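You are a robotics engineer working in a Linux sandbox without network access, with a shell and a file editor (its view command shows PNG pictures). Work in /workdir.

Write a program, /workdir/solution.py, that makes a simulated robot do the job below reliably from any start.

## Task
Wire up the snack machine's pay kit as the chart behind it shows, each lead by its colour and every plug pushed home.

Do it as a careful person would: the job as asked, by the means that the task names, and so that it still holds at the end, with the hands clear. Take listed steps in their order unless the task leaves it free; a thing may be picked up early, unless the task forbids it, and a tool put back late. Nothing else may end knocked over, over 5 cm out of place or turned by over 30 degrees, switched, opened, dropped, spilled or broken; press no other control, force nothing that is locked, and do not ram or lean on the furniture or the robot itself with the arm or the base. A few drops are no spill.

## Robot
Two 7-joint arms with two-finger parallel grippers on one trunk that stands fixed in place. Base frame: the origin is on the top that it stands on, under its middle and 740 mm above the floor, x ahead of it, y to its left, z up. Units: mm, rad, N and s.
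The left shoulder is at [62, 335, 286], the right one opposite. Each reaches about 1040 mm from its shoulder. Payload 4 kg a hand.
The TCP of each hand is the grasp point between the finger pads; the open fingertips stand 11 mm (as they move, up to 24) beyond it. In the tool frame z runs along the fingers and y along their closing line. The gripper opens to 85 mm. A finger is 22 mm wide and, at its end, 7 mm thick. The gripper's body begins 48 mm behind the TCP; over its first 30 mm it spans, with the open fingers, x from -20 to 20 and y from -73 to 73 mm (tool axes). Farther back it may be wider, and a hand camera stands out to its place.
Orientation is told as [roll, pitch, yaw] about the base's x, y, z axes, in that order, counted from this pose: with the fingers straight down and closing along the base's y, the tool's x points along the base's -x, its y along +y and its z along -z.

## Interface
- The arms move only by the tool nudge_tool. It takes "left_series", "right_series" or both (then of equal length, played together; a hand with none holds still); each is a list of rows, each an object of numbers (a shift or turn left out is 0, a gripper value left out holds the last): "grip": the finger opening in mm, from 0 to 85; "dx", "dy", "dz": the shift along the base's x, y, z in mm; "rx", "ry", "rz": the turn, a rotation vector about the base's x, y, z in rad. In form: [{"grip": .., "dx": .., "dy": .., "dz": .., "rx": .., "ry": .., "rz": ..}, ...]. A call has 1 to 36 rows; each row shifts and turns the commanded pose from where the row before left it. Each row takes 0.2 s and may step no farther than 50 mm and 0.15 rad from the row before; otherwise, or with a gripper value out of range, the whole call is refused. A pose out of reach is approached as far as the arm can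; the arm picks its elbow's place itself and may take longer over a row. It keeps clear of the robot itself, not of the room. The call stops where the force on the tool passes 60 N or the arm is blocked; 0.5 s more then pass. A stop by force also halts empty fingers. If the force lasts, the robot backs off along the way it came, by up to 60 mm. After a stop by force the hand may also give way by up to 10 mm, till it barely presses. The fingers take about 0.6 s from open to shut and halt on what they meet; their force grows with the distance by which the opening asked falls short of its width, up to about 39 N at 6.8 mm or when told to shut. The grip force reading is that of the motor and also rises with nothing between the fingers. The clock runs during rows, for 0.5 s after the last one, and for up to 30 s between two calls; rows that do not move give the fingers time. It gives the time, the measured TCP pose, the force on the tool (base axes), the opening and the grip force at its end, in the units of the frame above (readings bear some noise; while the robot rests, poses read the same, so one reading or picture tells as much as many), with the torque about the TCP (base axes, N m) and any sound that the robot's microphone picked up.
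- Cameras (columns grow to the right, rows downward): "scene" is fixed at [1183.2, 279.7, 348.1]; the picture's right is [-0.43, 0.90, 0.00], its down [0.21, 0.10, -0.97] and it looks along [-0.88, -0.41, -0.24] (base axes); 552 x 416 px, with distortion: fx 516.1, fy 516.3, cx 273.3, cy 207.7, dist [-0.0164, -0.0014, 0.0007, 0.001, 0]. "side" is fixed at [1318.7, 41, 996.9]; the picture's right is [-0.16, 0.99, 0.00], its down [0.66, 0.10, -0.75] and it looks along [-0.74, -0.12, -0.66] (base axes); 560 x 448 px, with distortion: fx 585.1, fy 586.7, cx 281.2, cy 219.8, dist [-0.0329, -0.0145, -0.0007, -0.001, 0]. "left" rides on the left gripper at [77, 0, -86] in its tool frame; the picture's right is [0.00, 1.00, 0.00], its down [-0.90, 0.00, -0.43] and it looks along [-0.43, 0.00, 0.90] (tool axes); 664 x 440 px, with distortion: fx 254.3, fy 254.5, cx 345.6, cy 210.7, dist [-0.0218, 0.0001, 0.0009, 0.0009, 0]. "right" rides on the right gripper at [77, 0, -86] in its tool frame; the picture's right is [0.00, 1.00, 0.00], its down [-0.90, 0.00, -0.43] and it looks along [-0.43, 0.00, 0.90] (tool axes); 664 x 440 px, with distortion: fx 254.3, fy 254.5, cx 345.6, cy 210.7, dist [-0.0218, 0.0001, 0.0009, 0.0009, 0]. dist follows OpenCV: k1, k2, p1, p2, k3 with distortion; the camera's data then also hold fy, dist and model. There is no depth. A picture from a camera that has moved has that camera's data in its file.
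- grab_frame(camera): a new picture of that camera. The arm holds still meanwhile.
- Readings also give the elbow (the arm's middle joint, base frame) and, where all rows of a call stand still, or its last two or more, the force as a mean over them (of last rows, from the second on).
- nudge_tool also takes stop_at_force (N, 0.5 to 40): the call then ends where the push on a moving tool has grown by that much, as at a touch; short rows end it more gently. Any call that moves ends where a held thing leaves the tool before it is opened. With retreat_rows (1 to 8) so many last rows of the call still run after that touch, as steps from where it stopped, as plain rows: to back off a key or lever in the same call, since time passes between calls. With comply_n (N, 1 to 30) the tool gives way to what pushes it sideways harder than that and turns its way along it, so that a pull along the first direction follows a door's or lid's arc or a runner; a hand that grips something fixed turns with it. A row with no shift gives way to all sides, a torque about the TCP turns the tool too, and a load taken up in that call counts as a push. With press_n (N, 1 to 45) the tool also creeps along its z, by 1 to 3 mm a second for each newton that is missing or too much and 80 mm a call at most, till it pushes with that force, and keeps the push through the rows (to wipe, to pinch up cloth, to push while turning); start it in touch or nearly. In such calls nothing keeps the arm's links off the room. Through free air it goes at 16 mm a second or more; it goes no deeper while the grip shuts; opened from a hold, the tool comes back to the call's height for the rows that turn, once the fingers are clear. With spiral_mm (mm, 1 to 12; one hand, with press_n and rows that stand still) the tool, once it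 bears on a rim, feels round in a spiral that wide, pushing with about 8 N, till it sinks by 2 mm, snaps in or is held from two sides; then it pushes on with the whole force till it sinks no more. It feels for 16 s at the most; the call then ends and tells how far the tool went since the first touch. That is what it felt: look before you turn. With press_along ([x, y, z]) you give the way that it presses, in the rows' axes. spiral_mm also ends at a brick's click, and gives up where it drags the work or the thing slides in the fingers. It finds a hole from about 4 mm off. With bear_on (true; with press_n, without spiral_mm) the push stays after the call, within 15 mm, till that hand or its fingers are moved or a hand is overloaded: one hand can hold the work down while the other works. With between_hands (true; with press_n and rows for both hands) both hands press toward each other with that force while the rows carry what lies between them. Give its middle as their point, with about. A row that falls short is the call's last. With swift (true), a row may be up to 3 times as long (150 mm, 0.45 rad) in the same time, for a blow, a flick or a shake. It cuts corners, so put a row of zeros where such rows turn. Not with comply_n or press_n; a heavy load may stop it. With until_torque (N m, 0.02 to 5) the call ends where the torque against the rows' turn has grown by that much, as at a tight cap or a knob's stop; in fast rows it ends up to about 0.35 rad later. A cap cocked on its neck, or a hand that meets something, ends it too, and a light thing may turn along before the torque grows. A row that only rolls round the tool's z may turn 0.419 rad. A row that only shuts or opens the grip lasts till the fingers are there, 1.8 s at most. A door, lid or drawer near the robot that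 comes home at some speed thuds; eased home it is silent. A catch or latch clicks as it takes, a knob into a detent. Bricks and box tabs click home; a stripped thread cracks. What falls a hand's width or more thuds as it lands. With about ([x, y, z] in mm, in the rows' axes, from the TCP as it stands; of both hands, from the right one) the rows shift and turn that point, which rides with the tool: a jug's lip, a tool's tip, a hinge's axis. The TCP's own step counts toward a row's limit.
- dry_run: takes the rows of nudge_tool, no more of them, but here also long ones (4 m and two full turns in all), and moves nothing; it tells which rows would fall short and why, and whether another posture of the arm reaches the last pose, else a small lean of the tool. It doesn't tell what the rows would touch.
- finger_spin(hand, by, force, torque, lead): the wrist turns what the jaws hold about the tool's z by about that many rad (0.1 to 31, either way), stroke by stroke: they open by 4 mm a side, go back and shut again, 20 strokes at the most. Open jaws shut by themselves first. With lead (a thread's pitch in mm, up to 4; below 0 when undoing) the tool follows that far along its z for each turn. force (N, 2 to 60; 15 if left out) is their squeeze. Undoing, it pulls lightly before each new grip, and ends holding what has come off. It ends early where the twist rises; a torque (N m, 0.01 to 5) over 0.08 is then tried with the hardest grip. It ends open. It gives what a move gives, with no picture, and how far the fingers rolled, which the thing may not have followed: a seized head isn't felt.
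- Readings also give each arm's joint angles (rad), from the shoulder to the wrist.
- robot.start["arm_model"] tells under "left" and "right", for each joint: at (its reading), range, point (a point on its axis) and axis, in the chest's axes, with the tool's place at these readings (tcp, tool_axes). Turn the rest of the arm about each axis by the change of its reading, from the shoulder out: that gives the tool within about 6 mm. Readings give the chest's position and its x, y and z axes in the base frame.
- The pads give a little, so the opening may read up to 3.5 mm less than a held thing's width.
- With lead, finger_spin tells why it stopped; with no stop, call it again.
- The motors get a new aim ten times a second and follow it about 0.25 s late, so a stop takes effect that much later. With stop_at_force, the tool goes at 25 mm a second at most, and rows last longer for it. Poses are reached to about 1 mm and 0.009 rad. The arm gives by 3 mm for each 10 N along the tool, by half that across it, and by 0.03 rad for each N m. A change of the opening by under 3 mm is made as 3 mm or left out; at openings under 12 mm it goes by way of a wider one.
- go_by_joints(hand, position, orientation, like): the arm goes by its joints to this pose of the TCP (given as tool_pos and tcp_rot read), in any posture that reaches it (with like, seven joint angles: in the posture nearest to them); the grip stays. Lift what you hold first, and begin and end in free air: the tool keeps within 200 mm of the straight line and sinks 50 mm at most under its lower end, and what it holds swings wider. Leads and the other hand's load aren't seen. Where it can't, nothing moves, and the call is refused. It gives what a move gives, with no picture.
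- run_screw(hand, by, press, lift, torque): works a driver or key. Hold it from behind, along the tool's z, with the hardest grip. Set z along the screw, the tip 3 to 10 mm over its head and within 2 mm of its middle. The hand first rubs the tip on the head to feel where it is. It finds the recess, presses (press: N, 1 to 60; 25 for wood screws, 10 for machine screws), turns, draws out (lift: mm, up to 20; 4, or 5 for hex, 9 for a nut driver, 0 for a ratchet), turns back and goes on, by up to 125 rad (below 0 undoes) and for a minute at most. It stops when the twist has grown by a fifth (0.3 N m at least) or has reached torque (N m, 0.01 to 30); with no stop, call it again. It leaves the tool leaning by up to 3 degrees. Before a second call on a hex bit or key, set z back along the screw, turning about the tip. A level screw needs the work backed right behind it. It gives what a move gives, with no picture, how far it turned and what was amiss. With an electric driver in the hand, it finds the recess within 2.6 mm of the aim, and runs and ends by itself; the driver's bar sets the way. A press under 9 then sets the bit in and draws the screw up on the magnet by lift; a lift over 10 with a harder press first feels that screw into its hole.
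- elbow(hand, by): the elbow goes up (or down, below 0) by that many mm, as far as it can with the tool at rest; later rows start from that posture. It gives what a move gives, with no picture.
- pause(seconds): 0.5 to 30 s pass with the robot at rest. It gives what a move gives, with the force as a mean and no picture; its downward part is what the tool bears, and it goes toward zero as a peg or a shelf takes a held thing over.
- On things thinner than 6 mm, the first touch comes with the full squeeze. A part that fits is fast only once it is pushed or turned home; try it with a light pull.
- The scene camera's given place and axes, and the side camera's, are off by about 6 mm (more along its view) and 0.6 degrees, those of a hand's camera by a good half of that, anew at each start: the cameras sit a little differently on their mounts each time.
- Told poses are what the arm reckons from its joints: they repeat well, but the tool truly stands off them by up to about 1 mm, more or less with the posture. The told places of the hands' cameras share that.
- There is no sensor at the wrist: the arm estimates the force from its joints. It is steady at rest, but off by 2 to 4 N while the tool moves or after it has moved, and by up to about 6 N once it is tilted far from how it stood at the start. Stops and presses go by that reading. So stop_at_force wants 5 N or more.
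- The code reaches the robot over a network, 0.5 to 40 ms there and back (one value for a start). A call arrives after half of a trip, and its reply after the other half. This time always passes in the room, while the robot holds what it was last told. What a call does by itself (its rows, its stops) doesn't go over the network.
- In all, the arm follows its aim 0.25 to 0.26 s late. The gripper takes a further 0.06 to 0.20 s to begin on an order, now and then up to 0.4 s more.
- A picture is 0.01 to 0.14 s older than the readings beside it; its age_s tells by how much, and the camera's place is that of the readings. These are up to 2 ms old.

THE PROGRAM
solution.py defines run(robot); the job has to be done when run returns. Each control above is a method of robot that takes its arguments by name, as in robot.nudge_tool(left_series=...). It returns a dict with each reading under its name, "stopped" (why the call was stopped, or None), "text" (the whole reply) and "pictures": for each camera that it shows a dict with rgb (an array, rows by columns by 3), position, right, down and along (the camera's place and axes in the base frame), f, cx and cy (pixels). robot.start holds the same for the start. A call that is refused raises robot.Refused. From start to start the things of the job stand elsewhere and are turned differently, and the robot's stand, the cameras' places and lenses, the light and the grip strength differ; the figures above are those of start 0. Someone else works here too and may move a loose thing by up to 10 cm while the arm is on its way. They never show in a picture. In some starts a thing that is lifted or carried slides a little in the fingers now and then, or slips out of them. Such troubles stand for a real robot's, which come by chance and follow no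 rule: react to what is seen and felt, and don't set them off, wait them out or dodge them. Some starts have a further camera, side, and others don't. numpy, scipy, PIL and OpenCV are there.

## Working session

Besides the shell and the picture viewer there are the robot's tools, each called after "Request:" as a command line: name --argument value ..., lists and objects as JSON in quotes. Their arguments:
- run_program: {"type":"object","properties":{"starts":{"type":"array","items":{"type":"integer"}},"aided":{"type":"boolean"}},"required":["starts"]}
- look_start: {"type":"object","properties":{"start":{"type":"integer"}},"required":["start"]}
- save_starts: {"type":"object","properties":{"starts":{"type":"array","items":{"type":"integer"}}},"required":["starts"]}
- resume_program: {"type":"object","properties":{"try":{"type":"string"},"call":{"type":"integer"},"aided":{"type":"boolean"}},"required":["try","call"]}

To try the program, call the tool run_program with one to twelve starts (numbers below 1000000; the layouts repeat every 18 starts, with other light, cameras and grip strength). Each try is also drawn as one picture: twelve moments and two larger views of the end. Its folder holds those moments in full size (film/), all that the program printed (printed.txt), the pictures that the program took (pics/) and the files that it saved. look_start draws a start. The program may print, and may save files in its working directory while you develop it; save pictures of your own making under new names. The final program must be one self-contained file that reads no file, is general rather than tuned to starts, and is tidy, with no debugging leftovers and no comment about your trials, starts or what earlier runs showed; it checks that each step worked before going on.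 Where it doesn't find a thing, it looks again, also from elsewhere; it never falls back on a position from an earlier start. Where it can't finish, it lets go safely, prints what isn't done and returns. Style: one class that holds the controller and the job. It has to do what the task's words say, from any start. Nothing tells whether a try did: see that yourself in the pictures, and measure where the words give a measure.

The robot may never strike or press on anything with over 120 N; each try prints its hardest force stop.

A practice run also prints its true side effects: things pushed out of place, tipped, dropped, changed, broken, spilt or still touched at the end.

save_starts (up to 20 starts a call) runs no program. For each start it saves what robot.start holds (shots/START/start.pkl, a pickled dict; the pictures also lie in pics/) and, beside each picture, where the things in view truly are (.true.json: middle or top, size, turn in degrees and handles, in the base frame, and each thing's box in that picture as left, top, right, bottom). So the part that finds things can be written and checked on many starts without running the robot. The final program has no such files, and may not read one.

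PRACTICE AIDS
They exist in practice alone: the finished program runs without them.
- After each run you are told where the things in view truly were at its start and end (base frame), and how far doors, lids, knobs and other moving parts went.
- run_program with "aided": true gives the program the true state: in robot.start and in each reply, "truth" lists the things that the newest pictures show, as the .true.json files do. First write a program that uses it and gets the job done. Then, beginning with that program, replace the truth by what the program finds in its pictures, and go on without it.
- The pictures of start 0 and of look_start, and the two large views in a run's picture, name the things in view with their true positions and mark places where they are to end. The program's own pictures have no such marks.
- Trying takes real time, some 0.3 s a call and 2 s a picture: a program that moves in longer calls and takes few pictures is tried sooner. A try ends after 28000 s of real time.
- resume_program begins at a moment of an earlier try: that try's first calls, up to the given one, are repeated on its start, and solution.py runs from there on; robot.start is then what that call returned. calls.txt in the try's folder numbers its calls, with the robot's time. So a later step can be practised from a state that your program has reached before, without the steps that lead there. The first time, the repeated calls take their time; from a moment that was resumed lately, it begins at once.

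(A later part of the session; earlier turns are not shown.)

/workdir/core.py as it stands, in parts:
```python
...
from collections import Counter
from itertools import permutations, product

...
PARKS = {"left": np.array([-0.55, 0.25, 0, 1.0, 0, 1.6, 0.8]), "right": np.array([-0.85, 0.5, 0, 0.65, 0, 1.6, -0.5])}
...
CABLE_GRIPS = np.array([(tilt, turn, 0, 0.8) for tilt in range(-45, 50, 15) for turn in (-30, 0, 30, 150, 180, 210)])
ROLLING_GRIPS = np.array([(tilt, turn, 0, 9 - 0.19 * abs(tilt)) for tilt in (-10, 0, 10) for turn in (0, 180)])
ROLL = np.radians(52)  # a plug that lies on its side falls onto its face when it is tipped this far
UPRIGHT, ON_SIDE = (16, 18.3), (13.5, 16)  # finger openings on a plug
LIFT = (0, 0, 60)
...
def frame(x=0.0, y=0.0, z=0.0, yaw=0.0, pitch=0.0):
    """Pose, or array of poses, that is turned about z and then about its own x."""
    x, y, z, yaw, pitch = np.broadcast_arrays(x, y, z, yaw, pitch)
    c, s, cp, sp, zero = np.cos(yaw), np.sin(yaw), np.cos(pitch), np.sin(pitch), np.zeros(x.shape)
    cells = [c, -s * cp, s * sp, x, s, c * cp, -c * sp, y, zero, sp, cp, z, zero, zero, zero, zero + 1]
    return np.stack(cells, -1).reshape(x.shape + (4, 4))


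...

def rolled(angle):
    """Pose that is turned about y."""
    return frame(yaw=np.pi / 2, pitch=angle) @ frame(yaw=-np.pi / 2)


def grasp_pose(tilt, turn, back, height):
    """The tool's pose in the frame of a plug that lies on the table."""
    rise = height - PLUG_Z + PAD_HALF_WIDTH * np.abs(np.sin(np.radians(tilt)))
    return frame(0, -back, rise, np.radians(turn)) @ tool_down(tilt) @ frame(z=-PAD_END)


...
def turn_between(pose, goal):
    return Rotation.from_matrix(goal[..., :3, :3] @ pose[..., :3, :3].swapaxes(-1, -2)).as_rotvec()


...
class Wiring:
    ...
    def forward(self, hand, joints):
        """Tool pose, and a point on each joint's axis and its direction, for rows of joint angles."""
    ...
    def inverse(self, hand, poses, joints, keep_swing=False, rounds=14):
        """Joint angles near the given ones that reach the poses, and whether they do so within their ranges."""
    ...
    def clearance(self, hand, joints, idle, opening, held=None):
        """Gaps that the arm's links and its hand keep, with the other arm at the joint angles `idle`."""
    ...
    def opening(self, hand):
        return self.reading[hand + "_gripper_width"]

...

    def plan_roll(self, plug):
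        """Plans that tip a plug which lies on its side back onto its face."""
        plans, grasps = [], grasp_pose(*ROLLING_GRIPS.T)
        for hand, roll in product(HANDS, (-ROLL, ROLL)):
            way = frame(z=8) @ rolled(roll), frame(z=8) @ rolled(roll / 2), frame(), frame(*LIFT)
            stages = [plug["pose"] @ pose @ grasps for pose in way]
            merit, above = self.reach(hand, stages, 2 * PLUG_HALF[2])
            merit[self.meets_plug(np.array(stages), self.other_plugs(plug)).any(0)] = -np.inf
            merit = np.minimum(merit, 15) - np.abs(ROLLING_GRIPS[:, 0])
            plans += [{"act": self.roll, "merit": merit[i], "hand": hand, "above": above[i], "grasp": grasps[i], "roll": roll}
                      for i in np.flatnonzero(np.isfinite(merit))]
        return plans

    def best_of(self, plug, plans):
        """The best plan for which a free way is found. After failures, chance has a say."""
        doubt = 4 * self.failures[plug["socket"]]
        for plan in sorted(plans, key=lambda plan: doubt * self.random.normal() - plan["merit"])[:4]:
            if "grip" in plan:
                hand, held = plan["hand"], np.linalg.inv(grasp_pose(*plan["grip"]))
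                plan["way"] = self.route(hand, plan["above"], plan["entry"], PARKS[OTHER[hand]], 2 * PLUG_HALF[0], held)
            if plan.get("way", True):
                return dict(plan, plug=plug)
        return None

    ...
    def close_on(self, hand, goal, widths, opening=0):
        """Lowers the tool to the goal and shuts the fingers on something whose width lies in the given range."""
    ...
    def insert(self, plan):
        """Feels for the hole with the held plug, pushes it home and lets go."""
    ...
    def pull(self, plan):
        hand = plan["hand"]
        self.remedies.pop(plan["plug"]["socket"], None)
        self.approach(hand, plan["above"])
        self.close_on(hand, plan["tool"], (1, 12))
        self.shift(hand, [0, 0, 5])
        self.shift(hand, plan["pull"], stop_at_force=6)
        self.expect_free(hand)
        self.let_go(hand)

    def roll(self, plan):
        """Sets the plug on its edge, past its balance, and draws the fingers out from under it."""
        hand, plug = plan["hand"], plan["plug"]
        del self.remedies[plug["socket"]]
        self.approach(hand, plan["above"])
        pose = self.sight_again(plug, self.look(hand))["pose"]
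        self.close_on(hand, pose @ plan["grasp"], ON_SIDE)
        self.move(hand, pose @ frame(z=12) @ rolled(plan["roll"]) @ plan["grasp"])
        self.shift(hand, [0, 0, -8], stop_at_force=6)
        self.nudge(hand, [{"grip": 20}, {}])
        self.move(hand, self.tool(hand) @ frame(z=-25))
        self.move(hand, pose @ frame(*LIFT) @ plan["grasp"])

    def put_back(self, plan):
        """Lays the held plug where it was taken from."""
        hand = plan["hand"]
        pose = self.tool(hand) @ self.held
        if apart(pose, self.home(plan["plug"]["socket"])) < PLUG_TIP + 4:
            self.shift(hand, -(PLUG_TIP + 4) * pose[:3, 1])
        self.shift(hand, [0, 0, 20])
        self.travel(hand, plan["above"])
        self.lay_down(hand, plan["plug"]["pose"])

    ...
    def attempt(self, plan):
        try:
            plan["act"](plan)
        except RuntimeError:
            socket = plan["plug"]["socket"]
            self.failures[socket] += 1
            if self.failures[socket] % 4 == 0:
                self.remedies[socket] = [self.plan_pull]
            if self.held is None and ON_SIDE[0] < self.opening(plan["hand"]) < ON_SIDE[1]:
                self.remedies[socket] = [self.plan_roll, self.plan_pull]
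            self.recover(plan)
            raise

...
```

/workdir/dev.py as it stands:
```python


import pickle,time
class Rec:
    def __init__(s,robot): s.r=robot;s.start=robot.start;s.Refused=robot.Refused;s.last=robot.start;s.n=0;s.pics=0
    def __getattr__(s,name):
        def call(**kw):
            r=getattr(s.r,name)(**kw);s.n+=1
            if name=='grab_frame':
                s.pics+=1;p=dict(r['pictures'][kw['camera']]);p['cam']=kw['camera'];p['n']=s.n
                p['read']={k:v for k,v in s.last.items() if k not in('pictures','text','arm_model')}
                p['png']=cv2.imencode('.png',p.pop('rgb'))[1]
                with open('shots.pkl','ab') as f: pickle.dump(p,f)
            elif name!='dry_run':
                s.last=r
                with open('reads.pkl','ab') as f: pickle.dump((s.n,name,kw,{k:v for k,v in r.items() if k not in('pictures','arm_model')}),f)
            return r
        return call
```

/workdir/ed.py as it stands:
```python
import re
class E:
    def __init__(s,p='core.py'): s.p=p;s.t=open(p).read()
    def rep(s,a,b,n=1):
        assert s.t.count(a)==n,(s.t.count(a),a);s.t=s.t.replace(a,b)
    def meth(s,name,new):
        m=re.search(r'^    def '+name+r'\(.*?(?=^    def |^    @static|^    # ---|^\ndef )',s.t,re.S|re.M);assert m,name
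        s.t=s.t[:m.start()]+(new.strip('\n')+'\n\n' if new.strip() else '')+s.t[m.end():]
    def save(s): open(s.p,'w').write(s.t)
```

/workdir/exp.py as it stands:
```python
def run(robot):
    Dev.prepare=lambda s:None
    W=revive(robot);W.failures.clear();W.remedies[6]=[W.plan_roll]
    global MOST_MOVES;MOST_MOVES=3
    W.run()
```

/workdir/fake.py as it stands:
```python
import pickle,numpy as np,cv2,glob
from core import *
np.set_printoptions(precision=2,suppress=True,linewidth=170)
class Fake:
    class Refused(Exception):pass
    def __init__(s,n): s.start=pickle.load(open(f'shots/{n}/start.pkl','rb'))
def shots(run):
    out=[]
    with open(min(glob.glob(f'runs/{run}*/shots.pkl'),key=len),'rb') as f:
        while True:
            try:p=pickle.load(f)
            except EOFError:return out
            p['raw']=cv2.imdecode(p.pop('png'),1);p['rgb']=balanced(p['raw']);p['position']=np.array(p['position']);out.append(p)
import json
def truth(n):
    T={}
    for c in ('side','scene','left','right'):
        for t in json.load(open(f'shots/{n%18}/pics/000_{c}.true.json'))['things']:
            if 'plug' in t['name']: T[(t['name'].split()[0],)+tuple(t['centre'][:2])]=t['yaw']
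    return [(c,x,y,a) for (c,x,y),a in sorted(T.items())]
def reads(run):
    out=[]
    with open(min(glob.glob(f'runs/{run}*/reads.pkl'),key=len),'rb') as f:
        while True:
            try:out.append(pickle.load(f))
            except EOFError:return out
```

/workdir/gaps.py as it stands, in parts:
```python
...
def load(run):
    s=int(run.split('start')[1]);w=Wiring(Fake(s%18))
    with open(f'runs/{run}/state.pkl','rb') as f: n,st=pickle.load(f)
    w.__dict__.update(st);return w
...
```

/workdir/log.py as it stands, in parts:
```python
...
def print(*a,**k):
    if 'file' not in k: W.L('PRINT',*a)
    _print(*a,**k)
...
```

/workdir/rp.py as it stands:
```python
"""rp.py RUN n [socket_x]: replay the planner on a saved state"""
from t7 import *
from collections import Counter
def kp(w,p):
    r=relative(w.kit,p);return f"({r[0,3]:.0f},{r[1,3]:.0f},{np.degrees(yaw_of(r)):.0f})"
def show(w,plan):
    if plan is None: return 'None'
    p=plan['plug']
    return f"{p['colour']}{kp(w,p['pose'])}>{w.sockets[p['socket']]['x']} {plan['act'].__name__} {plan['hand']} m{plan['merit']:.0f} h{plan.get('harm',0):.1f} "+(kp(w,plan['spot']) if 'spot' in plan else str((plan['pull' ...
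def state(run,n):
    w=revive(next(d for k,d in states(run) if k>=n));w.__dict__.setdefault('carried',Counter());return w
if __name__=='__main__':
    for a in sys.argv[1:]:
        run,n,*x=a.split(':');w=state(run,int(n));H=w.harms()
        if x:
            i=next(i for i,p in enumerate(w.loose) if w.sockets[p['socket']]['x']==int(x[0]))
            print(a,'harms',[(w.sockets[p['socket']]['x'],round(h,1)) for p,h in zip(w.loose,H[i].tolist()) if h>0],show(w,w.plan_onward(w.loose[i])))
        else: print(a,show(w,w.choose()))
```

```bash
cd /workdir && ls runs | tail -5; cat gaps.py; cat resume.py; cat q4.py; cat runs/038*/log.txt | head -60
```

```text
036_start87
036_start88
036_start89
037_start87
038_start87
from fake import *
import sys
def load(run):
    s=int(run.split('start')[1]);w=Wiring(Fake(s%18))
    with open(f'runs/{run}/state.pkl','rb') as f: n,st=pickle.load(f)
    w.__dict__.update(st);return w
if __name__=='__main__':
  run=sys.argv[1];w=load(run);a,b=map(int,sys.argv[2:4])
  for n,name,kw,r in reads(run):
    if a<=n<=b:
        h=kw.get('hand') or ('left' if 'left_series' in kw else 'right')
        q=np.array(r[h+'_joint angles']);g=w.clearance(h,q[None],np.array(r[OTHER[h]+'_joint angles']),20)
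        p=place(np.linalg.inv(w.kit),[r[h+'_tool_pos']])[0]
        print(n,name[:5],h[0],kw.get('press_n',''),'SP'*('spiral_mm' in kw),r['time'],p.round(1),q.round(3),f'{g[0][0]:.0f}','LEANT'*('leant' in r['text']))
"""resume.py RUN N: builds solution.py whose Dev state is that saved last at or before call N of RUN; tail from exp.py"""
import sys,pickle,glob
sys.path.insert(0,'.')
run,n=sys.argv[1],int(sys.argv[2])
st=None
with open(min(glob.glob(f'runs/{run}*/state.pkl'),key=len),'rb') as f:
    while True:
        try:k,d=pickle.load(f)
        except EOFError:break
        if k<=n: st=d;kk=k
print('state of call',kk)
src=''.join(open(p).read() for p in('core.py','dev.py','log.py'))
src+=f"\nSTATE={pickle.dumps(st)!r}\ndef revive(robot):\n    global W\n    W=Dev.__new__(Dev);W.__dict__.update(pickle.loads(STATE));W.robot=Rec(robot);W.robot.n={n};W.reading=robot.start;W.remedies=dict();return W\n"
open('solution.py','w').write(src+open('exp.py').read())
from rp import *
for n in (725,752,789,843,872,902,956,984,1017,1046,1077,1199,1247):
    w=state('036_start87',n);p=next(p for p in w.loose if p['colour']=='blue')
    print(n,kp(w,p['pose']),sorted({(q['hand'],int(np.sign(q['roll']))) for q in w.plan_roll(p)}))
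w=state('036_start87',902);w.loose=[p for p in w.loose if p['colour']=='blue'];p=w.loose[0]
for run in('036_start87','036_start72'):
  w=state(run,60);w.loose=[p];w.seated=set();print(run)
  for y in(-60,-120,-180):
    o=[]
    for x in range(-300,301,75):
        p['pose']=w.kit@frame(x,y,7.2);o.append(''.join(sorted({q['hand'][0]+'+-'[int(q['roll']<0)] for q in w.plan_roll(p)})).ljust(9,'.'))
    print(y,*o)
[907 t1639] survey 1 g(-115.1,-94.0,7.2,56)q0.72 b(33.3,-101.3,7.2,-9)q0.64
[907 t1639] PLAN blue (33.3,-101.3,7.2,-9) -> 25 roll left None m15  h0.0/0.0  0s
[919 t1661] LEANT sition: [0.1, -0.1, 285.7] chest axes: [[1.0, 0.0, 0.0], [0.0, 1.0, 0.0], [0.0, 0.0, 1.0]] stops so far: 1 stopped in row 9 (left hand): the arm was blocked; the commanded pose is now the measured one
[919 t1661]   nudge {} (20.2,-98.3,35.6,-97) [-0.56 -1.27 -0.5 ] None stopped in row 9 (left hand): the arm was blocked; the comma
[919 t1661] RECOVER
[921 t1664] PRINT Setback: the left arm met something: stopped in row 9 (left hand): the arm was blocked; the commanded pose is now the measured one.
[925 t1669] survey 1 g(-116.3,-97.1,7.2,47)q0.66 b(35.4,-98.6,7.2,-8)q0.80
[925 t1669] PLAN blue (35.4,-98.6,7.2,-8) -> 25 roll left None m15  h0.0/0.0  0s
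[934 t1682] LEANT sition: [0.1, -0.1, 285.7] chest axes: [[1.0, 0.0, 0.0], [0.0, 1.0, 0.0], [0.0, 0.0, 1.0]] stops so far: 2 stopped in row 9 (left hand): the arm was blocked; the commanded pose is now the measured one
[934 t1682]   nudge {} (20.4,-95.6,35.7,-98) [-1.13 -1.98  1.3 ] None stopped in row 9 (left hand): the arm was blocked; the comma
[934 t1682] RECOVER
[935 t1683] LEANT  tool's z of: [4.014, -4.189] the left upper arm leant on something, up to 9 N chest position: [0.1, -0.1, 285.7] chest axes: [[1.0, 0.0, 0.0], [0.0, 1.0, -0.0001], [0.0, 0.0001, 1.0]] stops so far: 2
[936 t1685] LEANT bout the tool's z of: [3.84, -4.189] the left upper arm leant on something, up to 7 N chest position: [0.1, -0.1, 285.7] chest axes: [[1.0, 0.0, 0.0], [0.0, 1.0, 0.0], [0.0, 0.0, 1.0]] stops so far: 2
[936 t1685] PRINT Setback: the left arm met something: stopped in row 9 (left hand): the arm was blocked; the commanded pose is now the measured one.
[961 t1729] seated 0.86/-0.4 0.90/0.1 0.88/-0.0 0.96/0.0 0.00/0.0 0.97/0.0 0.00/0.0 0.80/-0.0 proud []
[967 t1739] survey 2 g(-115.3,-96.2,7.2,56)q0.70 b(37.0,-94.1,7.2,-12)q0.65
[967 t1739] PLAN green (-115.3,-96.2,7.2,56) -> -25 plug_in right [13.   0.   8.   4.5] m39  h0.1/0.0  0s
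[979 t1759]   inhand [-0.96  1.34 -0.09] q0.76 w17.2
[979 t1759]   socket -25 [ 0.78 -0.07] q0.95
[979 t1759]   aim (-23.3,-15.5,39.6,-0)
[983 t1766]   nudge {'press_n': 10} (-22.8,-20.3,39.8,-0) [-0.56 -9.19  2.5 ] None 
[984 t1768]   nudge {'press_n': 16} (-23.1,-19.8,39.9,-0) [ -2.74 -16.2    3.  ] None 
[985 t1771]   nudge {'press_n': 22} (-23.2,-17.0,38.7,-0) [ -2.88 -21.71   1.4 ] None 
[986 t1773]   nudge {'press_n': 28} (-23.3,-15.8,38.7,-0) [ -3.94 -27.86   2.  ] None 
[987 t1776]   nudge {'press_n': 3} (-23.2,-16.0,39.0,1) [ 4.95 -3.39 -4.5 ] None 
[991 t1781]   nudge {'press_n': 10} (-23.6,-19.5,40.1,-0) [ 0.72 -9.76  0.7 ] None 
[992 t1784]   nudge {'press_n': 16} (-23.7,-17.3,39.7,-0) [ -1.05 -16.34   2.1 ] None 
[993 t1786]   nudge {'press_n': 22} (-23.4,-16.9,39.7,0) [ -1.18 -21.43   2.  ] None 
[994 t1788]   nudge {'press_n': 28} (-23.1,-15.6,39.3,-0) [ -1.74 -26.94   1.8 ] None 
[995 t1791]   nudge {'press_n': 3} (-23.0,-15.5,39.6,1) [ 4.53 -2.68 -3.4 ] None 
[999 t1796]   nudge {'press_n': 10} (-23.5,-16.2,38.5,-0) [-0.91 -7.99  2.5 ] None 
[1000 t1799]   nudge {'press_n': 16} (-23.4,-15.8,38.7,-0) [ -2.46 -15.77   3.6 ] None 
[1001 t1801]   nudge {'press_n': 22} (-23.3,-14.4,38.2,-0) [ -3.73 -22.14   5.5 ] None 
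[1002 t1804]   nudge {'press_n': 28} (-23.3,-7.6,36.3,-0) [ -4.36 -27.72   3.1 ] snap 
[1003 t1806]   nudge {'press_n': 3} (-23.1,-7.9,36.5,1) [ 3.11 -3.11 -2.1 ] None 
[1008 t1816] PRINT Not done: no plug is home in CARD.
```

```bash
cd /workdir && python3 gaps.py 038_start87 908 921; cat > /tmp/r1.py <<'E'
import sys; sys.path.insert(0,'/workdir')
from gaps import *
w=load('038_start87')
R={n:(name,kw,r) for n,name,kw,r in reads('038_start87')}
q=np.array(R[918][2]['left_joint angles']); q1=np.array(R[919][2]['left_joint angles'])
A=w.forward('left',q)[0];B=w.forward('left',q1)[0]
for steps in (1,2,4,8,30):
    j=q[None].copy()
    for s in np.linspace(0,1,steps+1)[1:]:
        P=A.copy();P[:3,3]=A[:3,3]+s*(B-A)[:3,3];P[:3,:3]=Rotation.from_rotvec(s*turn_between(A,B)).as_matrix()@A[:3,:3]
        j,ok=w.inverse('left',P[None],j,rounds=6)
    print(steps,j.round(3),ok,w.clearance('left',j,PARKS['right'],15)[0])
print(q1)
E
python3 /tmp/r1.py
```

```text
908 go_by r   1642.2 [-194.  -405.   282.9] [ 0.12  0.5   0.01  1.28 -0.07  1.24 -1.05] 239 
909 go_by r   1644.0 [-383.5 -618.9  389. ] [-0.35  0.5   0.03  0.96 -0.05  1.42 -0.77] 238 
910 go_by r   1646.1 [-671.4 -687.7  497.5] [-0.83  0.5   0.05  0.65 -0.03  1.6  -0.49] 238 
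911 nudge l   1647.6 [310.  269.  496.1] [-0.53  0.25  0.04  1.   -0.01  1.6   0.81] 177 
912 go_by l   1650.1 [260.5  37.3 291.9] [-0.13  0.5  -0.09  1.25  0.1   1.25  0.59] 62 
913 go_by l   1651.8 [  32.5 -100.8   92.6] [ 0.23  0.75 -0.28  1.51  0.25  0.91  0.34] 57 
915 nudge l   1654.6 [  35.8 -100.3   63.4] [ 0.23  0.8  -0.27  1.53  0.26  0.85  0.34] 45 
916 nudge l   1656.5 [ 35.4 -99.   32.6] [ 0.24  0.85 -0.25  1.55  0.27  0.78  0.32] 31 
917 nudge l   1657.4 [ 34.5 -99.5  32.7] [ 0.24  0.85 -0.25  1.55  0.27  0.78  0.31] 31 
918 nudge l   1658.7 [ 34.5 -99.5  32.6] [ 0.24  0.85 -0.25  1.55  0.27  0.78  0.31] 31 
919 nudge l   1660.9 [ 20.2 -98.3  35.6] [ 1.07  0.89  0.46  1.84  0.69  0.47 -0.5 ] -1 LEANT
920 nudge l   1662.2 [ 20.3 -98.3  35.7] [ 1.07  0.89  0.46  1.84  0.69  0.47 -0.5 ] -1 
921 nudge l   1663.5 [ 20.4 -97.7  96.3] [ 1.05  0.75  0.42  1.83  0.67  0.6  -0.4 ] 34 
1 [[ 1.07  0.89  0.46  1.84  0.68  0.47 -0.5 ]] [ True] [-0.61]
2 [[ 1.06  0.89  0.44  1.84  0.71  0.48 -0.52]] [ True] [-0.27]
4 [[ 1.07  0.89  0.45  1.84  0.7   0.47 -0.52]] [ True] [-0.39]
8 [[ 1.07  0.89  0.45  1.84  0.69  0.47 -0.51]] [ True] [-0.48]
30 [[ 1.07  0.89  0.46  1.84  0.69  0.47 -0.51]] [ True] [-0.56]
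[ 1.07  0.89  0.46  1.84  0.69  0.47 -0.5 ]
```

```bash
cd /workdir && cat > /tmp/e.py <<'E'
import sys; sys.path.insert(0,'/workdir')
from ed import E
e=E()
e.rep("""            way = frame(z=8) @ rolled(roll), frame(z=8) @ rolled(roll / 2), frame(), frame(*LIFT)
""","""            way = [*(frame(z=8) @ rolled(np.linspace(roll, 0, 10))), frame(), frame(*LIFT)]
""")
e.rep("""            merit = np.minimum(merit, 15) - np.abs(ROLLING_GRIPS[:, 0])
            plans += [{"act": self.roll, "merit": merit[i], "hand": hand, "above": above[i], "grasp": grasps[i], "roll": roll}
                      for i in np.flatnonzero(np.isfinite(merit))]""",
"""            plans += [{"act": self.roll, "merit": merit[i] - abs(ROLLING_GRIPS[i, 0]), "hand": hand, "above": above[i],
                       "grasp": grasps[i], "roll": roll} for i in np.flatnonzero(merit > 15)]""")
e.save()
E
python3 /tmp/e.py; python3 q4.py
```

```text
725 (-10,-122,62) [('right', -1)]
752 (1,-149,78) [('right', -1)]
789 (-1,-150,79) [('right', -1)]
843 (4,-154,72) [('right', -1)]
872 (49,-151,12) [('right', -1)]
902 (35,-101,-7) [('right', -1)]
956 (-14,-100,-1) []
984 (-11,-85,27) [('right', -1)]
1017 (13,-102,20) [('right', -1)]
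1046 (-34,-100,22) [('right', -1)]
1077 (-33,-87,46) []
1199 (-1,-90,53) [('right', -1)]
1247 (-26,-108,59) [('right', -1)]
036_start87
-60 r+....... r+....... ......... r-....... r-....... ......... ......... ......... .........
-120 r+....... r+....... ......... r-....... r-....... ......... ......... ......... .........
-180 r+....... r+....... r-....... r-....... r-....... ......... ......... ......... .........
036_start72
-60 ......... ......... r+....... r+....... l+....... l+....... l+r-..... l+r-..... l+.......
-120 ......... ......... r+....... r+....... ......... l+r-..... l+r-..... l+r-..... l+.......
-180 ......... r+....... r+....... r+....... ......... r-....... r-....... l+r-..... .........
```

```bash
cd /workdir && python3 resume.py 036_start87 902
```

```text
state of call 902
```

Request:
resume_program --try "036_start87" --call 901

```text
start 87: the program ran to its end; ended at 1726 s after 56 calls; force stops 0; side effects: none; picture: runs/039_start87/film.png
truly, at the start (base frame, mm): red lead middle [535.0, -136.0, 5.0]; red plug middle [420.0, -72.0, 8.0], turned 29.0 degrees; red plug middle [543.0, -6.0, 8.0], turned 28.0 degrees; yellow lead middle [471.0, -107.0, 3.0]; yellow plug middle [278.0, -30.0, 8.0], turned 26.0 degrees; yellow plug middle [532.0, 88.0, 8.0], turned 26.0 degrees; green lead middle [696.0, 79.0, 3.0]; green plug middle [736.0, 200.0, 8.0], turned 10.0 degrees; green plug middle [599.0, 175.0, 8.0], turned 10.0 degrees; blue lead middle [804.0, 110.0, -2.0]; blue plug middle [735.0, 302.0, 8.0], turned 63.0 degrees; blue plug middle [607.0, 53.0, 8.0], turned 63.0 degrees
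truly, at the end (base frame, mm): red lead middle [440.0, -6.0, 19.0]; red plug middle [328.0, 33.0, 40.0], turned 45.0 degrees; red plug middle [409.0, 114.0, 41.0], turned 44.0 degrees; yellow lead middle [490.0, 30.0, 16.0]; yellow plug middle [242.0, -50.0, 40.0], turned 45.0 degrees; yellow plug middle [515.0, 219.0, 40.0], turned 42.0 degrees; green lead middle [584.0, 123.0, 17.0]; green plug middle [595.0, 302.0, 40.0], turned 44.0 degrees; green plug middle [443.0, 11.0, 11.0], turned 102.0 degrees; blue lead middle [693.0, 186.0, 12.0]; blue plug middle [682.0, 386.0, 40.0], turned 47.0 degrees; blue plug middle [546.0, 134.0, 9.0], turned 56.0 degrees
Setback: the fingers closed to 15.5 mm, not on what they were meant to.
Not done: no plug is home in COINS, CARD.
```

```bash
cd /workdir && cat runs/039_start87/log.txt | cut -c1-200; python3 gaps.py 039_start87 905 957
```

```text
[907 t1639] survey 1 g(-115.2,-94.1,7.2,55)q0.71 b(33.0,-101.7,7.2,-8)q0.64
[907 t1639] PLAN blue (33.0,-101.7,7.2,-8) -> 25 roll right None m21  h0.0/0.0  0s
[925 t1668] survey 1 g(-115.5,-94.8,7.2,56)q0.71 b(37.4,-100.5,7.2,-12)q0.63
[925 t1668] PLAN blue (37.4,-100.5,7.2,-12) -> 25 plug_in right [13.   0.   8.   4.5] m35  h0.0/0.0  0s
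[932 t1679] RECOVER
[934 t1681] PRINT Setback: the fingers closed to 15.5 mm, not on what they were meant to.
[942 t1694] survey 2 g(-116.1,-97.5,7.2,49)q0.68 b(38.4,-99.9,7.2,-11)q0.80
[942 t1694] PLAN blue (38.4,-99.9,7.2,-11) -> 25 roll right None m17  h0.0/0.0  0s
[958 t1726] PRINT Not done: no plug is home in COINS, CARD.
905 go_by r   1637.0 [-194.  -404.9  281.8] [ 0.12  0.5   0.01  1.28 -0.07  1.24 -1.05] 239 
906 go_by r   1638.9 [-170.6 -143.1  187.4] [ 0.59  0.5  -0.    1.6  -0.1   1.06 -1.33] 222 
908 nudge r   1641.3 [-170.6 -143.5  187.5] [ 0.59  0.5  -0.01  1.6  -0.1   1.06 -1.33] 222 
909 go_by r   1643.4 [ -68.  -159.1  135.6] [ 0.79  0.84  0.51  1.23 -0.58  1.28 -1.25] 206 
910 go_by r   1645.4 [  32.1 -106.2   92.8] [ 0.97  1.16  0.93  0.86 -1.    1.48 -1.21] 105 
912 nudge r   1647.5 [  32.8 -102.3   62.4] [ 0.98  1.19  0.91  0.89 -1.01  1.42 -1.19] 100 
913 nudge r   1649.5 [  32.6 -103.    31.7] [ 0.98  1.23  0.89  0.91 -1.02  1.37 -1.17] 98 
914 nudge r   1650.4 [  32.5 -103.1   33.3] [ 0.98  1.22  0.89  0.91 -1.02  1.37 -1.17] 98 
915 nudge r   1651.3 [  33.6 -102.7   31.9] [ 0.97  1.23  0.88  0.91 -1.03  1.37 -1.16] 101 
916 nudge r   1652.6 [  33.6 -102.7   31.9] [ 0.97  1.23  0.88  0.91 -1.03  1.37 -1.16] 101 
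917 nudge r   1656.3 [  13.2 -100.8   35.3] [ 1.27  1.16  0.88  2.02 -2.58  1.02  0.46] 39 
918 nudge r   1657.3 [  13.3 -100.5   26.5] [ 1.27  1.19  0.87  2.01 -2.6   1.03  0.47] 36 
919 nudge r   1658.4 [  13.8 -100.6   28. ] [ 1.27  1.18  0.87  2.01 -2.6   1.03  0.47] 36 
920 nudge r   1659.5 [  -6.  -102.4   41.7] [ 1.28  1.14  0.89  2.08 -2.58  1.06  0.49] 42 
921 nudge r   1662.5 [  32.4 -103.7   92.6] [ 0.97  1.15  0.92  0.87 -0.99  1.47 -1.21] 105 
922 go_by r   1664.9 [ -67.3 -154.   137.9] [ 0.78  0.82  0.46  1.24 -0.55  1.26 -1.27] 207 
923 go_by r   1666.9 [-170.4 -142.8  187.5] [ 0.6   0.5   0.01  1.61 -0.11  1.06 -1.32] 220 
924 nudge r   1668.2 [-170.2 -142.9  187.5] [ 0.6   0.5   0.01  1.61 -0.11  1.06 -1.32] 220 
926 nudge r   1670.5 [-170.2 -142.9  187.4] [ 0.6   0.5   0.01  1.61 -0.11  1.06 -1.32] 220 
927 go_by r   1672.2 [ -55.5 -131.7  148.3] [ 0.62  0.78  0.02  1.23 -0.18  1.15 -1.43] 208 
928 go_by r   1673.8 [  34.7 -113.1   89.9] [ 0.64  1.05  0.02  0.85 -0.26  1.24 -1.54] 157 
930 nudge r   1676.0 [  35.3 -110.3   62.5] [ 0.64  1.07  0.02  0.89 -0.27  1.17 -1.54] 138 
931 nudge r   1677.9 [  34.9 -110.9   32.5] [ 0.64  1.11  0.01  0.91 -0.27  1.12 -1.51] 122 
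932 nudge r   1679.0 [  34.9 -110.9   32.5] [ 0.64  1.11  0.01  0.91 -0.27  1.12 -1.51] 122 
933 nudge r   1680.1 [  34.9 -110.9   32.5] [ 0.64  1.11  0.01  0.91 -0.27  1.12 -1.51] 122 
934 nudge r   1681.4 [  34.8 -111.    92.7] [ 0.64  1.04  0.02  0.86 -0.26  1.23 -1.54] 158 
935 go_by r   1683.7 [-104.2 -247.   155. ] [ 0.41  0.72  0.03  1.32 -0.18  1.12 -1.21] 238 
936 go_by r   1685.5 [-290.2 -298.2  187.9] [ 0.18  0.39  0.02  1.78 -0.09  1.02 -0.9 ] 239 
937 nudge r   1686.8 [-290.  -298.1  187.6] [ 0.18  0.4   0.02  1.78 -0.09  1.02 -0.9 ] 239 
939 go_by r   1689.3 [-386.2 -570.2  331.3] [-0.33  0.45  0.01  1.22 -0.05  1.31 -0.7 ] 239 
940 go_by r   1691.5 [-671.6 -687.9  497.7] [-0.84  0.5   0.04  0.65 -0.03  1.6  -0.49] 238 
941 go_by l   1694.0 [258.5 -96.8 200.6] [-0.01  0.71 -0.02  1.2  -0.13  1.    0.54] 92 
943 go_by l   1697.4 [309.6 269.8 495.8] [-0.52  0.25  0.04  1.   -0.01  1.6   0.81] 177 
944 nudge r   1698.9 [-671.6 -687.9  497.5] [-0.84  0.5   0.04  0.65 -0.03  1.6  -0.48] 238 
945 go_by r   1701.9 [-192.5 -576.   283.8] [-0.16  0.84 -0.41  0.7   0.38  1.5  -1.27] 234 
946 go_by r   1704.8 [ 38.9 -99.2  92.3] [ 0.54  1.18 -0.76  0.75  0.71  1.39 -2.02] 132 
948 nudge r   1706.9 [ 36.3 -98.6  63.3] [ 0.54  1.2  -0.74  0.79  0.71  1.34 -2.04] 108 
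949 nudge r   1708.8 [ 36.7 -97.9  32.7] [ 0.54  1.24 -0.73  0.8   0.71  1.29 -2.05] 87 
950 nudge r   1710.1 [ 37.9 -97.1  32.8] [ 0.54  1.24 -0.73  0.8   0.71  1.29 -2.05] 87 
951 nudge r   1713.7 [ 16.8 -94.   34.8] [ 1.5   1.21  0.96  1.98  0.41 -0.69 -2.83] 33 
952 nudge r   1714.7 [ 16.6 -94.1  26.7] [ 1.49  1.22  0.94  1.98  0.38 -0.69 -2.8 ] 35 
953 nudge r   1715.8 [ 17.1 -93.7  27.5] [ 1.49  1.22  0.94  1.98  0.37 -0.7  -2.8 ] 35 
954 nudge r   1716.9 [ -2.4 -90.5  41.4] [ 1.47  1.13  0.87  2.05  0.3  -0.69 -2.64] 35 
955 nudge r   1719.8 [ 36.4 -97.3  93.4] [ 0.62  1.1  -0.43  0.78  0.4   1.32 -1.93] 132 
956 go_by r   1721.9 [ -65.7 -447.1  228.6] [ 0.13  0.9  -0.29  0.74  0.27  1.41 -1.45] 235 
957 go_by r   1724.0 [-340.2 -667.6  365.4] [-0.36  0.7  -0.13  0.69  0.12  1.5  -0.97] 237 
```

View /workdir/runs/039_start87/film.png

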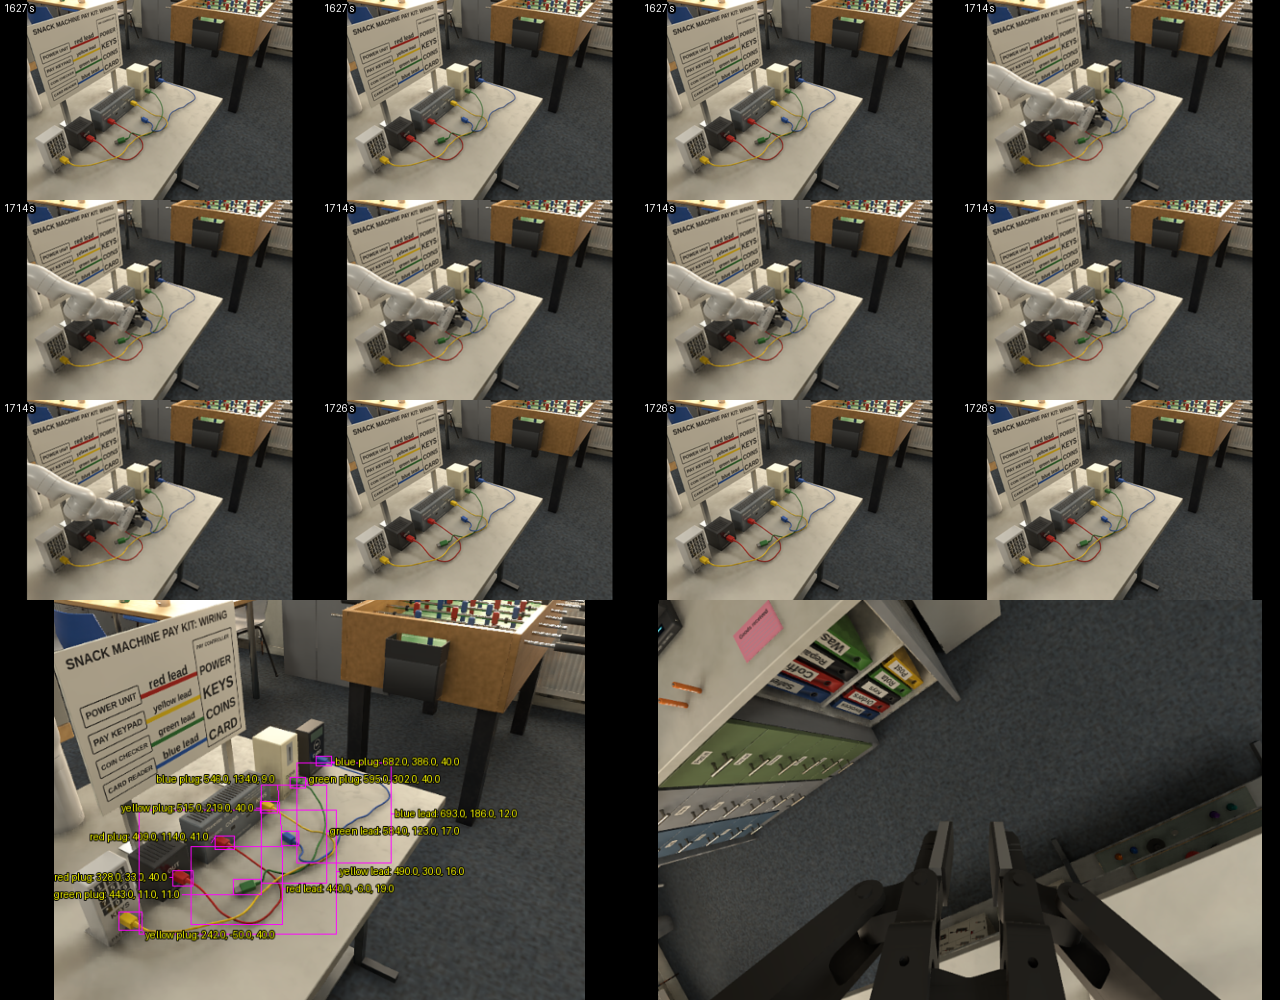

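```bash
cd /workdir && cat > /tmp/e.py <<'E'
import sys,re; sys.path.insert(0,'/workdir')
s=open('/workdir/core.py').read()
def cut(a,b):
    global s
    i=s.index(a);j=s.index(b,i);s=s[:i]+s[j:]
def rep(a,b):
    global s
    assert s.count(a)==1,(a,s.count(a));s=s.replace(a,b)
cut("    def plan_roll(","    def best_of(")
cut("    def roll(self","    def put_back(")
cut("def rolled(angle)","def grasp_pose(")
cut("ROLLING_GRIPS = ","UPRIGHT, ON_SIDE")
rep("UPRIGHT, ON_SIDE = (16, 18.3), (13.5, 16)  # finger openings on a plug","ON_PLUG, ON_CABLE = (16, 18.3), (1, 12)  # ranges of the finger opening")
s=s.replace("UPRIGHT","ON_PLUG")
rep('self.close_on(hand, plan["tool"], (1, 12))','self.close_on(hand, plan["tool"], ON_CABLE)')
rep("""            if self.held is None and ON_SIDE[0] < self.opening(plan["hand"]) < ON_SIDE[1]:
                self.remedies[socket] = [self.plan_roll, self.plan_pull]
""","")
rep("from itertools import permutations, product","from itertools import permutations")
open('/workdir/core.py','w').write(s)
E
python3 /tmp/e.py; python3 -m pyflakes core.py 2>&1 | head; grep -n "product\|roll" core.py; cat plantest.py; (python3 plantest.py 0 1 2 3 4 5 6 7 8 > /tmp/pa.txt 2>&1 &  python3 plantest.py 9 10 11 12 13 14 15 16 17 > /tmp/pb.txt 2>&1; wait); cat /tmp/pa.txt /tmp/pb.txt | cut -c1-260
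```

```text
python3.13: No module named pyflakes
4:the middle of the controller's face, x along the row of boxes and y into their faces. A plug's
21:# Keypad, power unit, controller, coin checker, card reader: x from, x to, depth, height, shade.
275:        sides, steps = np.roll(pixels, -1, 0) - pixels, np.roll(corners, -1, 0) - corners
from fake import *
import time,sys
kits=pickle.load(open('kits2.pkl','rb'))
rng=np.random.default_rng(1)
HH=lambda p:f" !{p['harm']:.1f}"*int(p['harm']>.25)
def mk(s):
    w=Wiring(Fake(s))
    w.set_kit(*kits[s]);w.sockets=[{"x":x,"hole":h,"colour":c,"length":L,"shade":BOXES[BOXES[:,0]<x][-1,4]} for (_,xs,h,L),c in zip(CHART_ROWS,COLOURS) for x in xs]
    return w
def see(w,P):
    w.loose=w.pair_up(P);w.leads={}
    for c in COLOURS:
        so=w.sockets_for(c);E=[next((p['pose'] for p in w.loose if p['socket']==i),w.home(i)) for i in so]
        cv=lead_curve(*E,w.sockets[so[0]]['length']);cv=np.linspace(cv[:-1],cv[1:],4,axis=1,endpoint=False).reshape(-1,2);z=np.full(len(cv),3.)
        for i in w.seated&set(so): z=np.maximum(z,np.interp(np.linalg.norm(cv-w.home(i)[:2,3],axis=1),[45,160],[40,3]))
        w.leads[c]=np.c_[cv,z]
if __name__=='__main__':
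  for s in map(int,sys.argv[1:]) if sys.argv[1:] else range(18):
    w=mk(s)
    P=[dict(colour=c,pose=frame(x,y,PLUG_Z,np.radians(a)),quality=1,id=i) for i,(c,x,y,a) in enumerate(truth(s))]
    o=[];t=time.time();K=lambda p:str(relative(w.kit,p)[:2,3].round().astype(int).tolist()).replace(' ','')[1:-1]
    for k in range(22):
        if len(w.seated)==8:break
        see(w,P);f=sum(w.failures.values());plan=w.choose()
        if plan is None: o.append('STUCK '+str([(p['colour'],K(p['pose'])) for p in w.loose]));break
        h=plan['hand'];act=plan['act'].__name__;so=plan['plug']['socket'];plug=next(p for p in P if p['id']==plan['plug']['id'])
        r='' if len(plan.get('way',[0]))==1 else f"/{len(plan['way'])}"
        x=f"{w.sockets[so]['x']}{'L'*(h=='left')}"+(f"t{plan['grip'][0]:.0f}{'f'*int(plan['grip'][1]>0)}" if 'grip' in plan and (h=='left' or act!='plug_in') else '')+r+'COV'*int(covered(plan['plug'],w.leads))
        if act=='plug_in':
            hd=w.harm_done(plan['plug'],[w.home(so)]).sum();x+=f'!{hd:.1f}'*int(hd>.25)
            w.seated.add(so);P=[p for p in P if p is not plug]
        elif act=='relocate': w.carried[so]=k+1;x=f"[{'A'*(sum(w.failures.values())>f)}{x} {K(plug['pose'])}>{K(plan['spot'])}{HH(plan)}]";plug['pose']=plan['spot']@frame(*rng.normal(size=2)*3,0,rng.normal()*.15)
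        else:
            hold=place(plan['tool'],[[0,0,23.7]])[0];hold[2]=PLUG_Z;d=hold-plug['pose'][:3,3];L=np.linalg.norm(d);old=K(plug['pose']);p=plan['pull'];tr=d*(p@d)/L**2
            plug['pose']=frame(*(tr+(p-tr)*np.clip(1.3-L/200,.2,1)))@plug['pose'];x=f"[PULL {x} {old}>{K(plug['pose'])} L{L:.0f}]"
        o.append(x)
    print(s,':',*o,f'{time.time()-t:.0f}s',flush=True)
Still running in the background as job /tmp/bash_jobs.1000/02a01461f1b0 (pid 8693).
```

```bash
cat /tmp/pa.txt /tmp/pb.txt | cut -c1-420
```

```text
0 : -310Lt2 [-190t-20 -220,-128>-210,-65] -190Lt2 190 -75 75 25 -25/2 310Lt13 14s
1 : 310Lt13 [-190Lt-10 -281,-94>-210,-48] [-310t50 -349,-94>-270,-48] -310Lt2 -190Lt2 190 25 -25 75/2 -75 16s
2 : -310Lt2 310Lt2 -190Lt2 190 25 [A75t0 -50,-94>-60,-120] -25 75 -75 25s
3 : [-310t10 -193,-141>-180,-65] -310Lt2 310Lt7/3 [PULL -190 -272,-32>-184,-114 L48] -190 -75 [A25t0 -5,-151>0,-240] 75 190 -25 25 62s
4 : [-310t20/3 -301,-196>-180,-65] -310Lt3 310Lt7/3 -190Lt2 190 -75 25 -25!0.3 75 26s
5 : -310 -190 -75 75 25 [-25t-10 78,-189>-30,-65] 310Lt3/2 [190Lt-10 213,-150>120,-48] 190Lt12 -25 33s
6 : -310 [PULL 310L 298,-46>200,-116 L48] [310Lt-10 200,-116>180,-90] 310Lt2 -190 -75 25 75 [-25Lt-10/3 113,-126>120,-90] -25Lt2/2 [190Lt-10/2 249,-92>120,-48] 190Lt12 31s
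7 : -310 -190 [PULL 190L 232,-40>170,-85 L68] -75 [A75t0 7,-99>-30,-200] 25 -25Lt2/2 [310Lt-20/2 294,-145>90,-90] 310Lt2 [190Lt0 170,-85>120,-48] 190Lt12 75 64s
8 : -310 [310Lt-10 275,-99>240,-65] 310Lt2 -190 [190Lt-10/2 155,-108>90,-48] 190Lt12 [A-25Lt-10 21,-148>90,-90] 25 -25Lt3/2 75Lt3 -75 37s
9 : [-310t50 -335,-61>-270,-48] -310Lt2 310Lt2 -190/3 190 [A25t0 41,-123>120,-90] 75 -75/2 -25 25/2 38s
10 : [-310t30 -315,-144>-180,-65] -310Lt2 [PULL -190 -253,1>-184,-83 L88] -190 190 -75 25 310Lt7/3 [A75t0 -41,-85>-60,-200] -25 75 44s
11 : [PULL -310 -336,-31>-317,-61 L148] [PULL -310 -317,-61>-214,-113 L68] -310Lt2 310Lt7/3 -190Lt2 190/2 25 75/2 -75 [-25t40 -13,-33>-30,-65] -25 37s
12 : [-310t30/3 -322,-159>-180,-65] -310Lt2 310Lt13 -190Lt2 190Lt16 -75 25/2 75 -25/2 9s
13 : [-310t40 -310,-96>-240,-48] -310Lt2 310Lt12 [-190t30 -201,-125>-210,-90] -190/3 190 -75 25 [A-25t0 82,-48>120,-90] 75 -25/2 38s
14 : [PULL -310 -286,-121>-209,-141 L48] [PULL -310 -209,-141>-120,-218 L68] [PULL -310 -120,-218>-43,-238 L48] [PULL -310 -43,-238>5,-251 L48] [PULL -310 -6,-123>-42,-136 L108] [PULL -310 -42,-136>-15,-148 L148] [PULL -310 -15,-148>-62,-161 L68] [PULL -310 -62,-161>-120,-213 L68] [PULL -310 -120,-213>-43,-233 L48] [PULL -310 -43,-233>-91,-246 L48] 310Lt12 -190Lt3 190 -75 -25/2 25 75 [PULL -310 -91,-246>-118,-130 L17
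15 : -310/2 [310Lt-10 297,-114>180,-90] 310Lt2 -190 -75 [A75t0 2,-122>-30,-160] 25 [PULL 190 225,-187>137,-183 L127] 75 -25 [PULL 190 137,-183>90,-180 L138] [190t10/2 90,-180>-120,-90 !1.0] [190Lt0 -114,-88>120,-48] 190Lt12 175s
16 : -310 [310Lt-20/3 330,-120>150,-120] [310Lt-10 150,-124>150,-90] 310Lt2 -190 25 [A75t0/3 -49,-149>-120,-120] -75 -25 [190Lt-10/2 225,-129>90,-48] 190Lt12 75 91s
17 : -310 [310Lt-10 310,-70>180,-90] 310Lt2 -190 [PULL 190L 242,-95>163,-104 L48] [PULL 190L 163,-104>120,-131 L48] [PULL 190L 120,-131>70,-137 L48] -75 25 [A75t0 -25,-168>-60,-200] -25 [190Lt0 104,-75>90,-48] 190Lt12 75 64s
```

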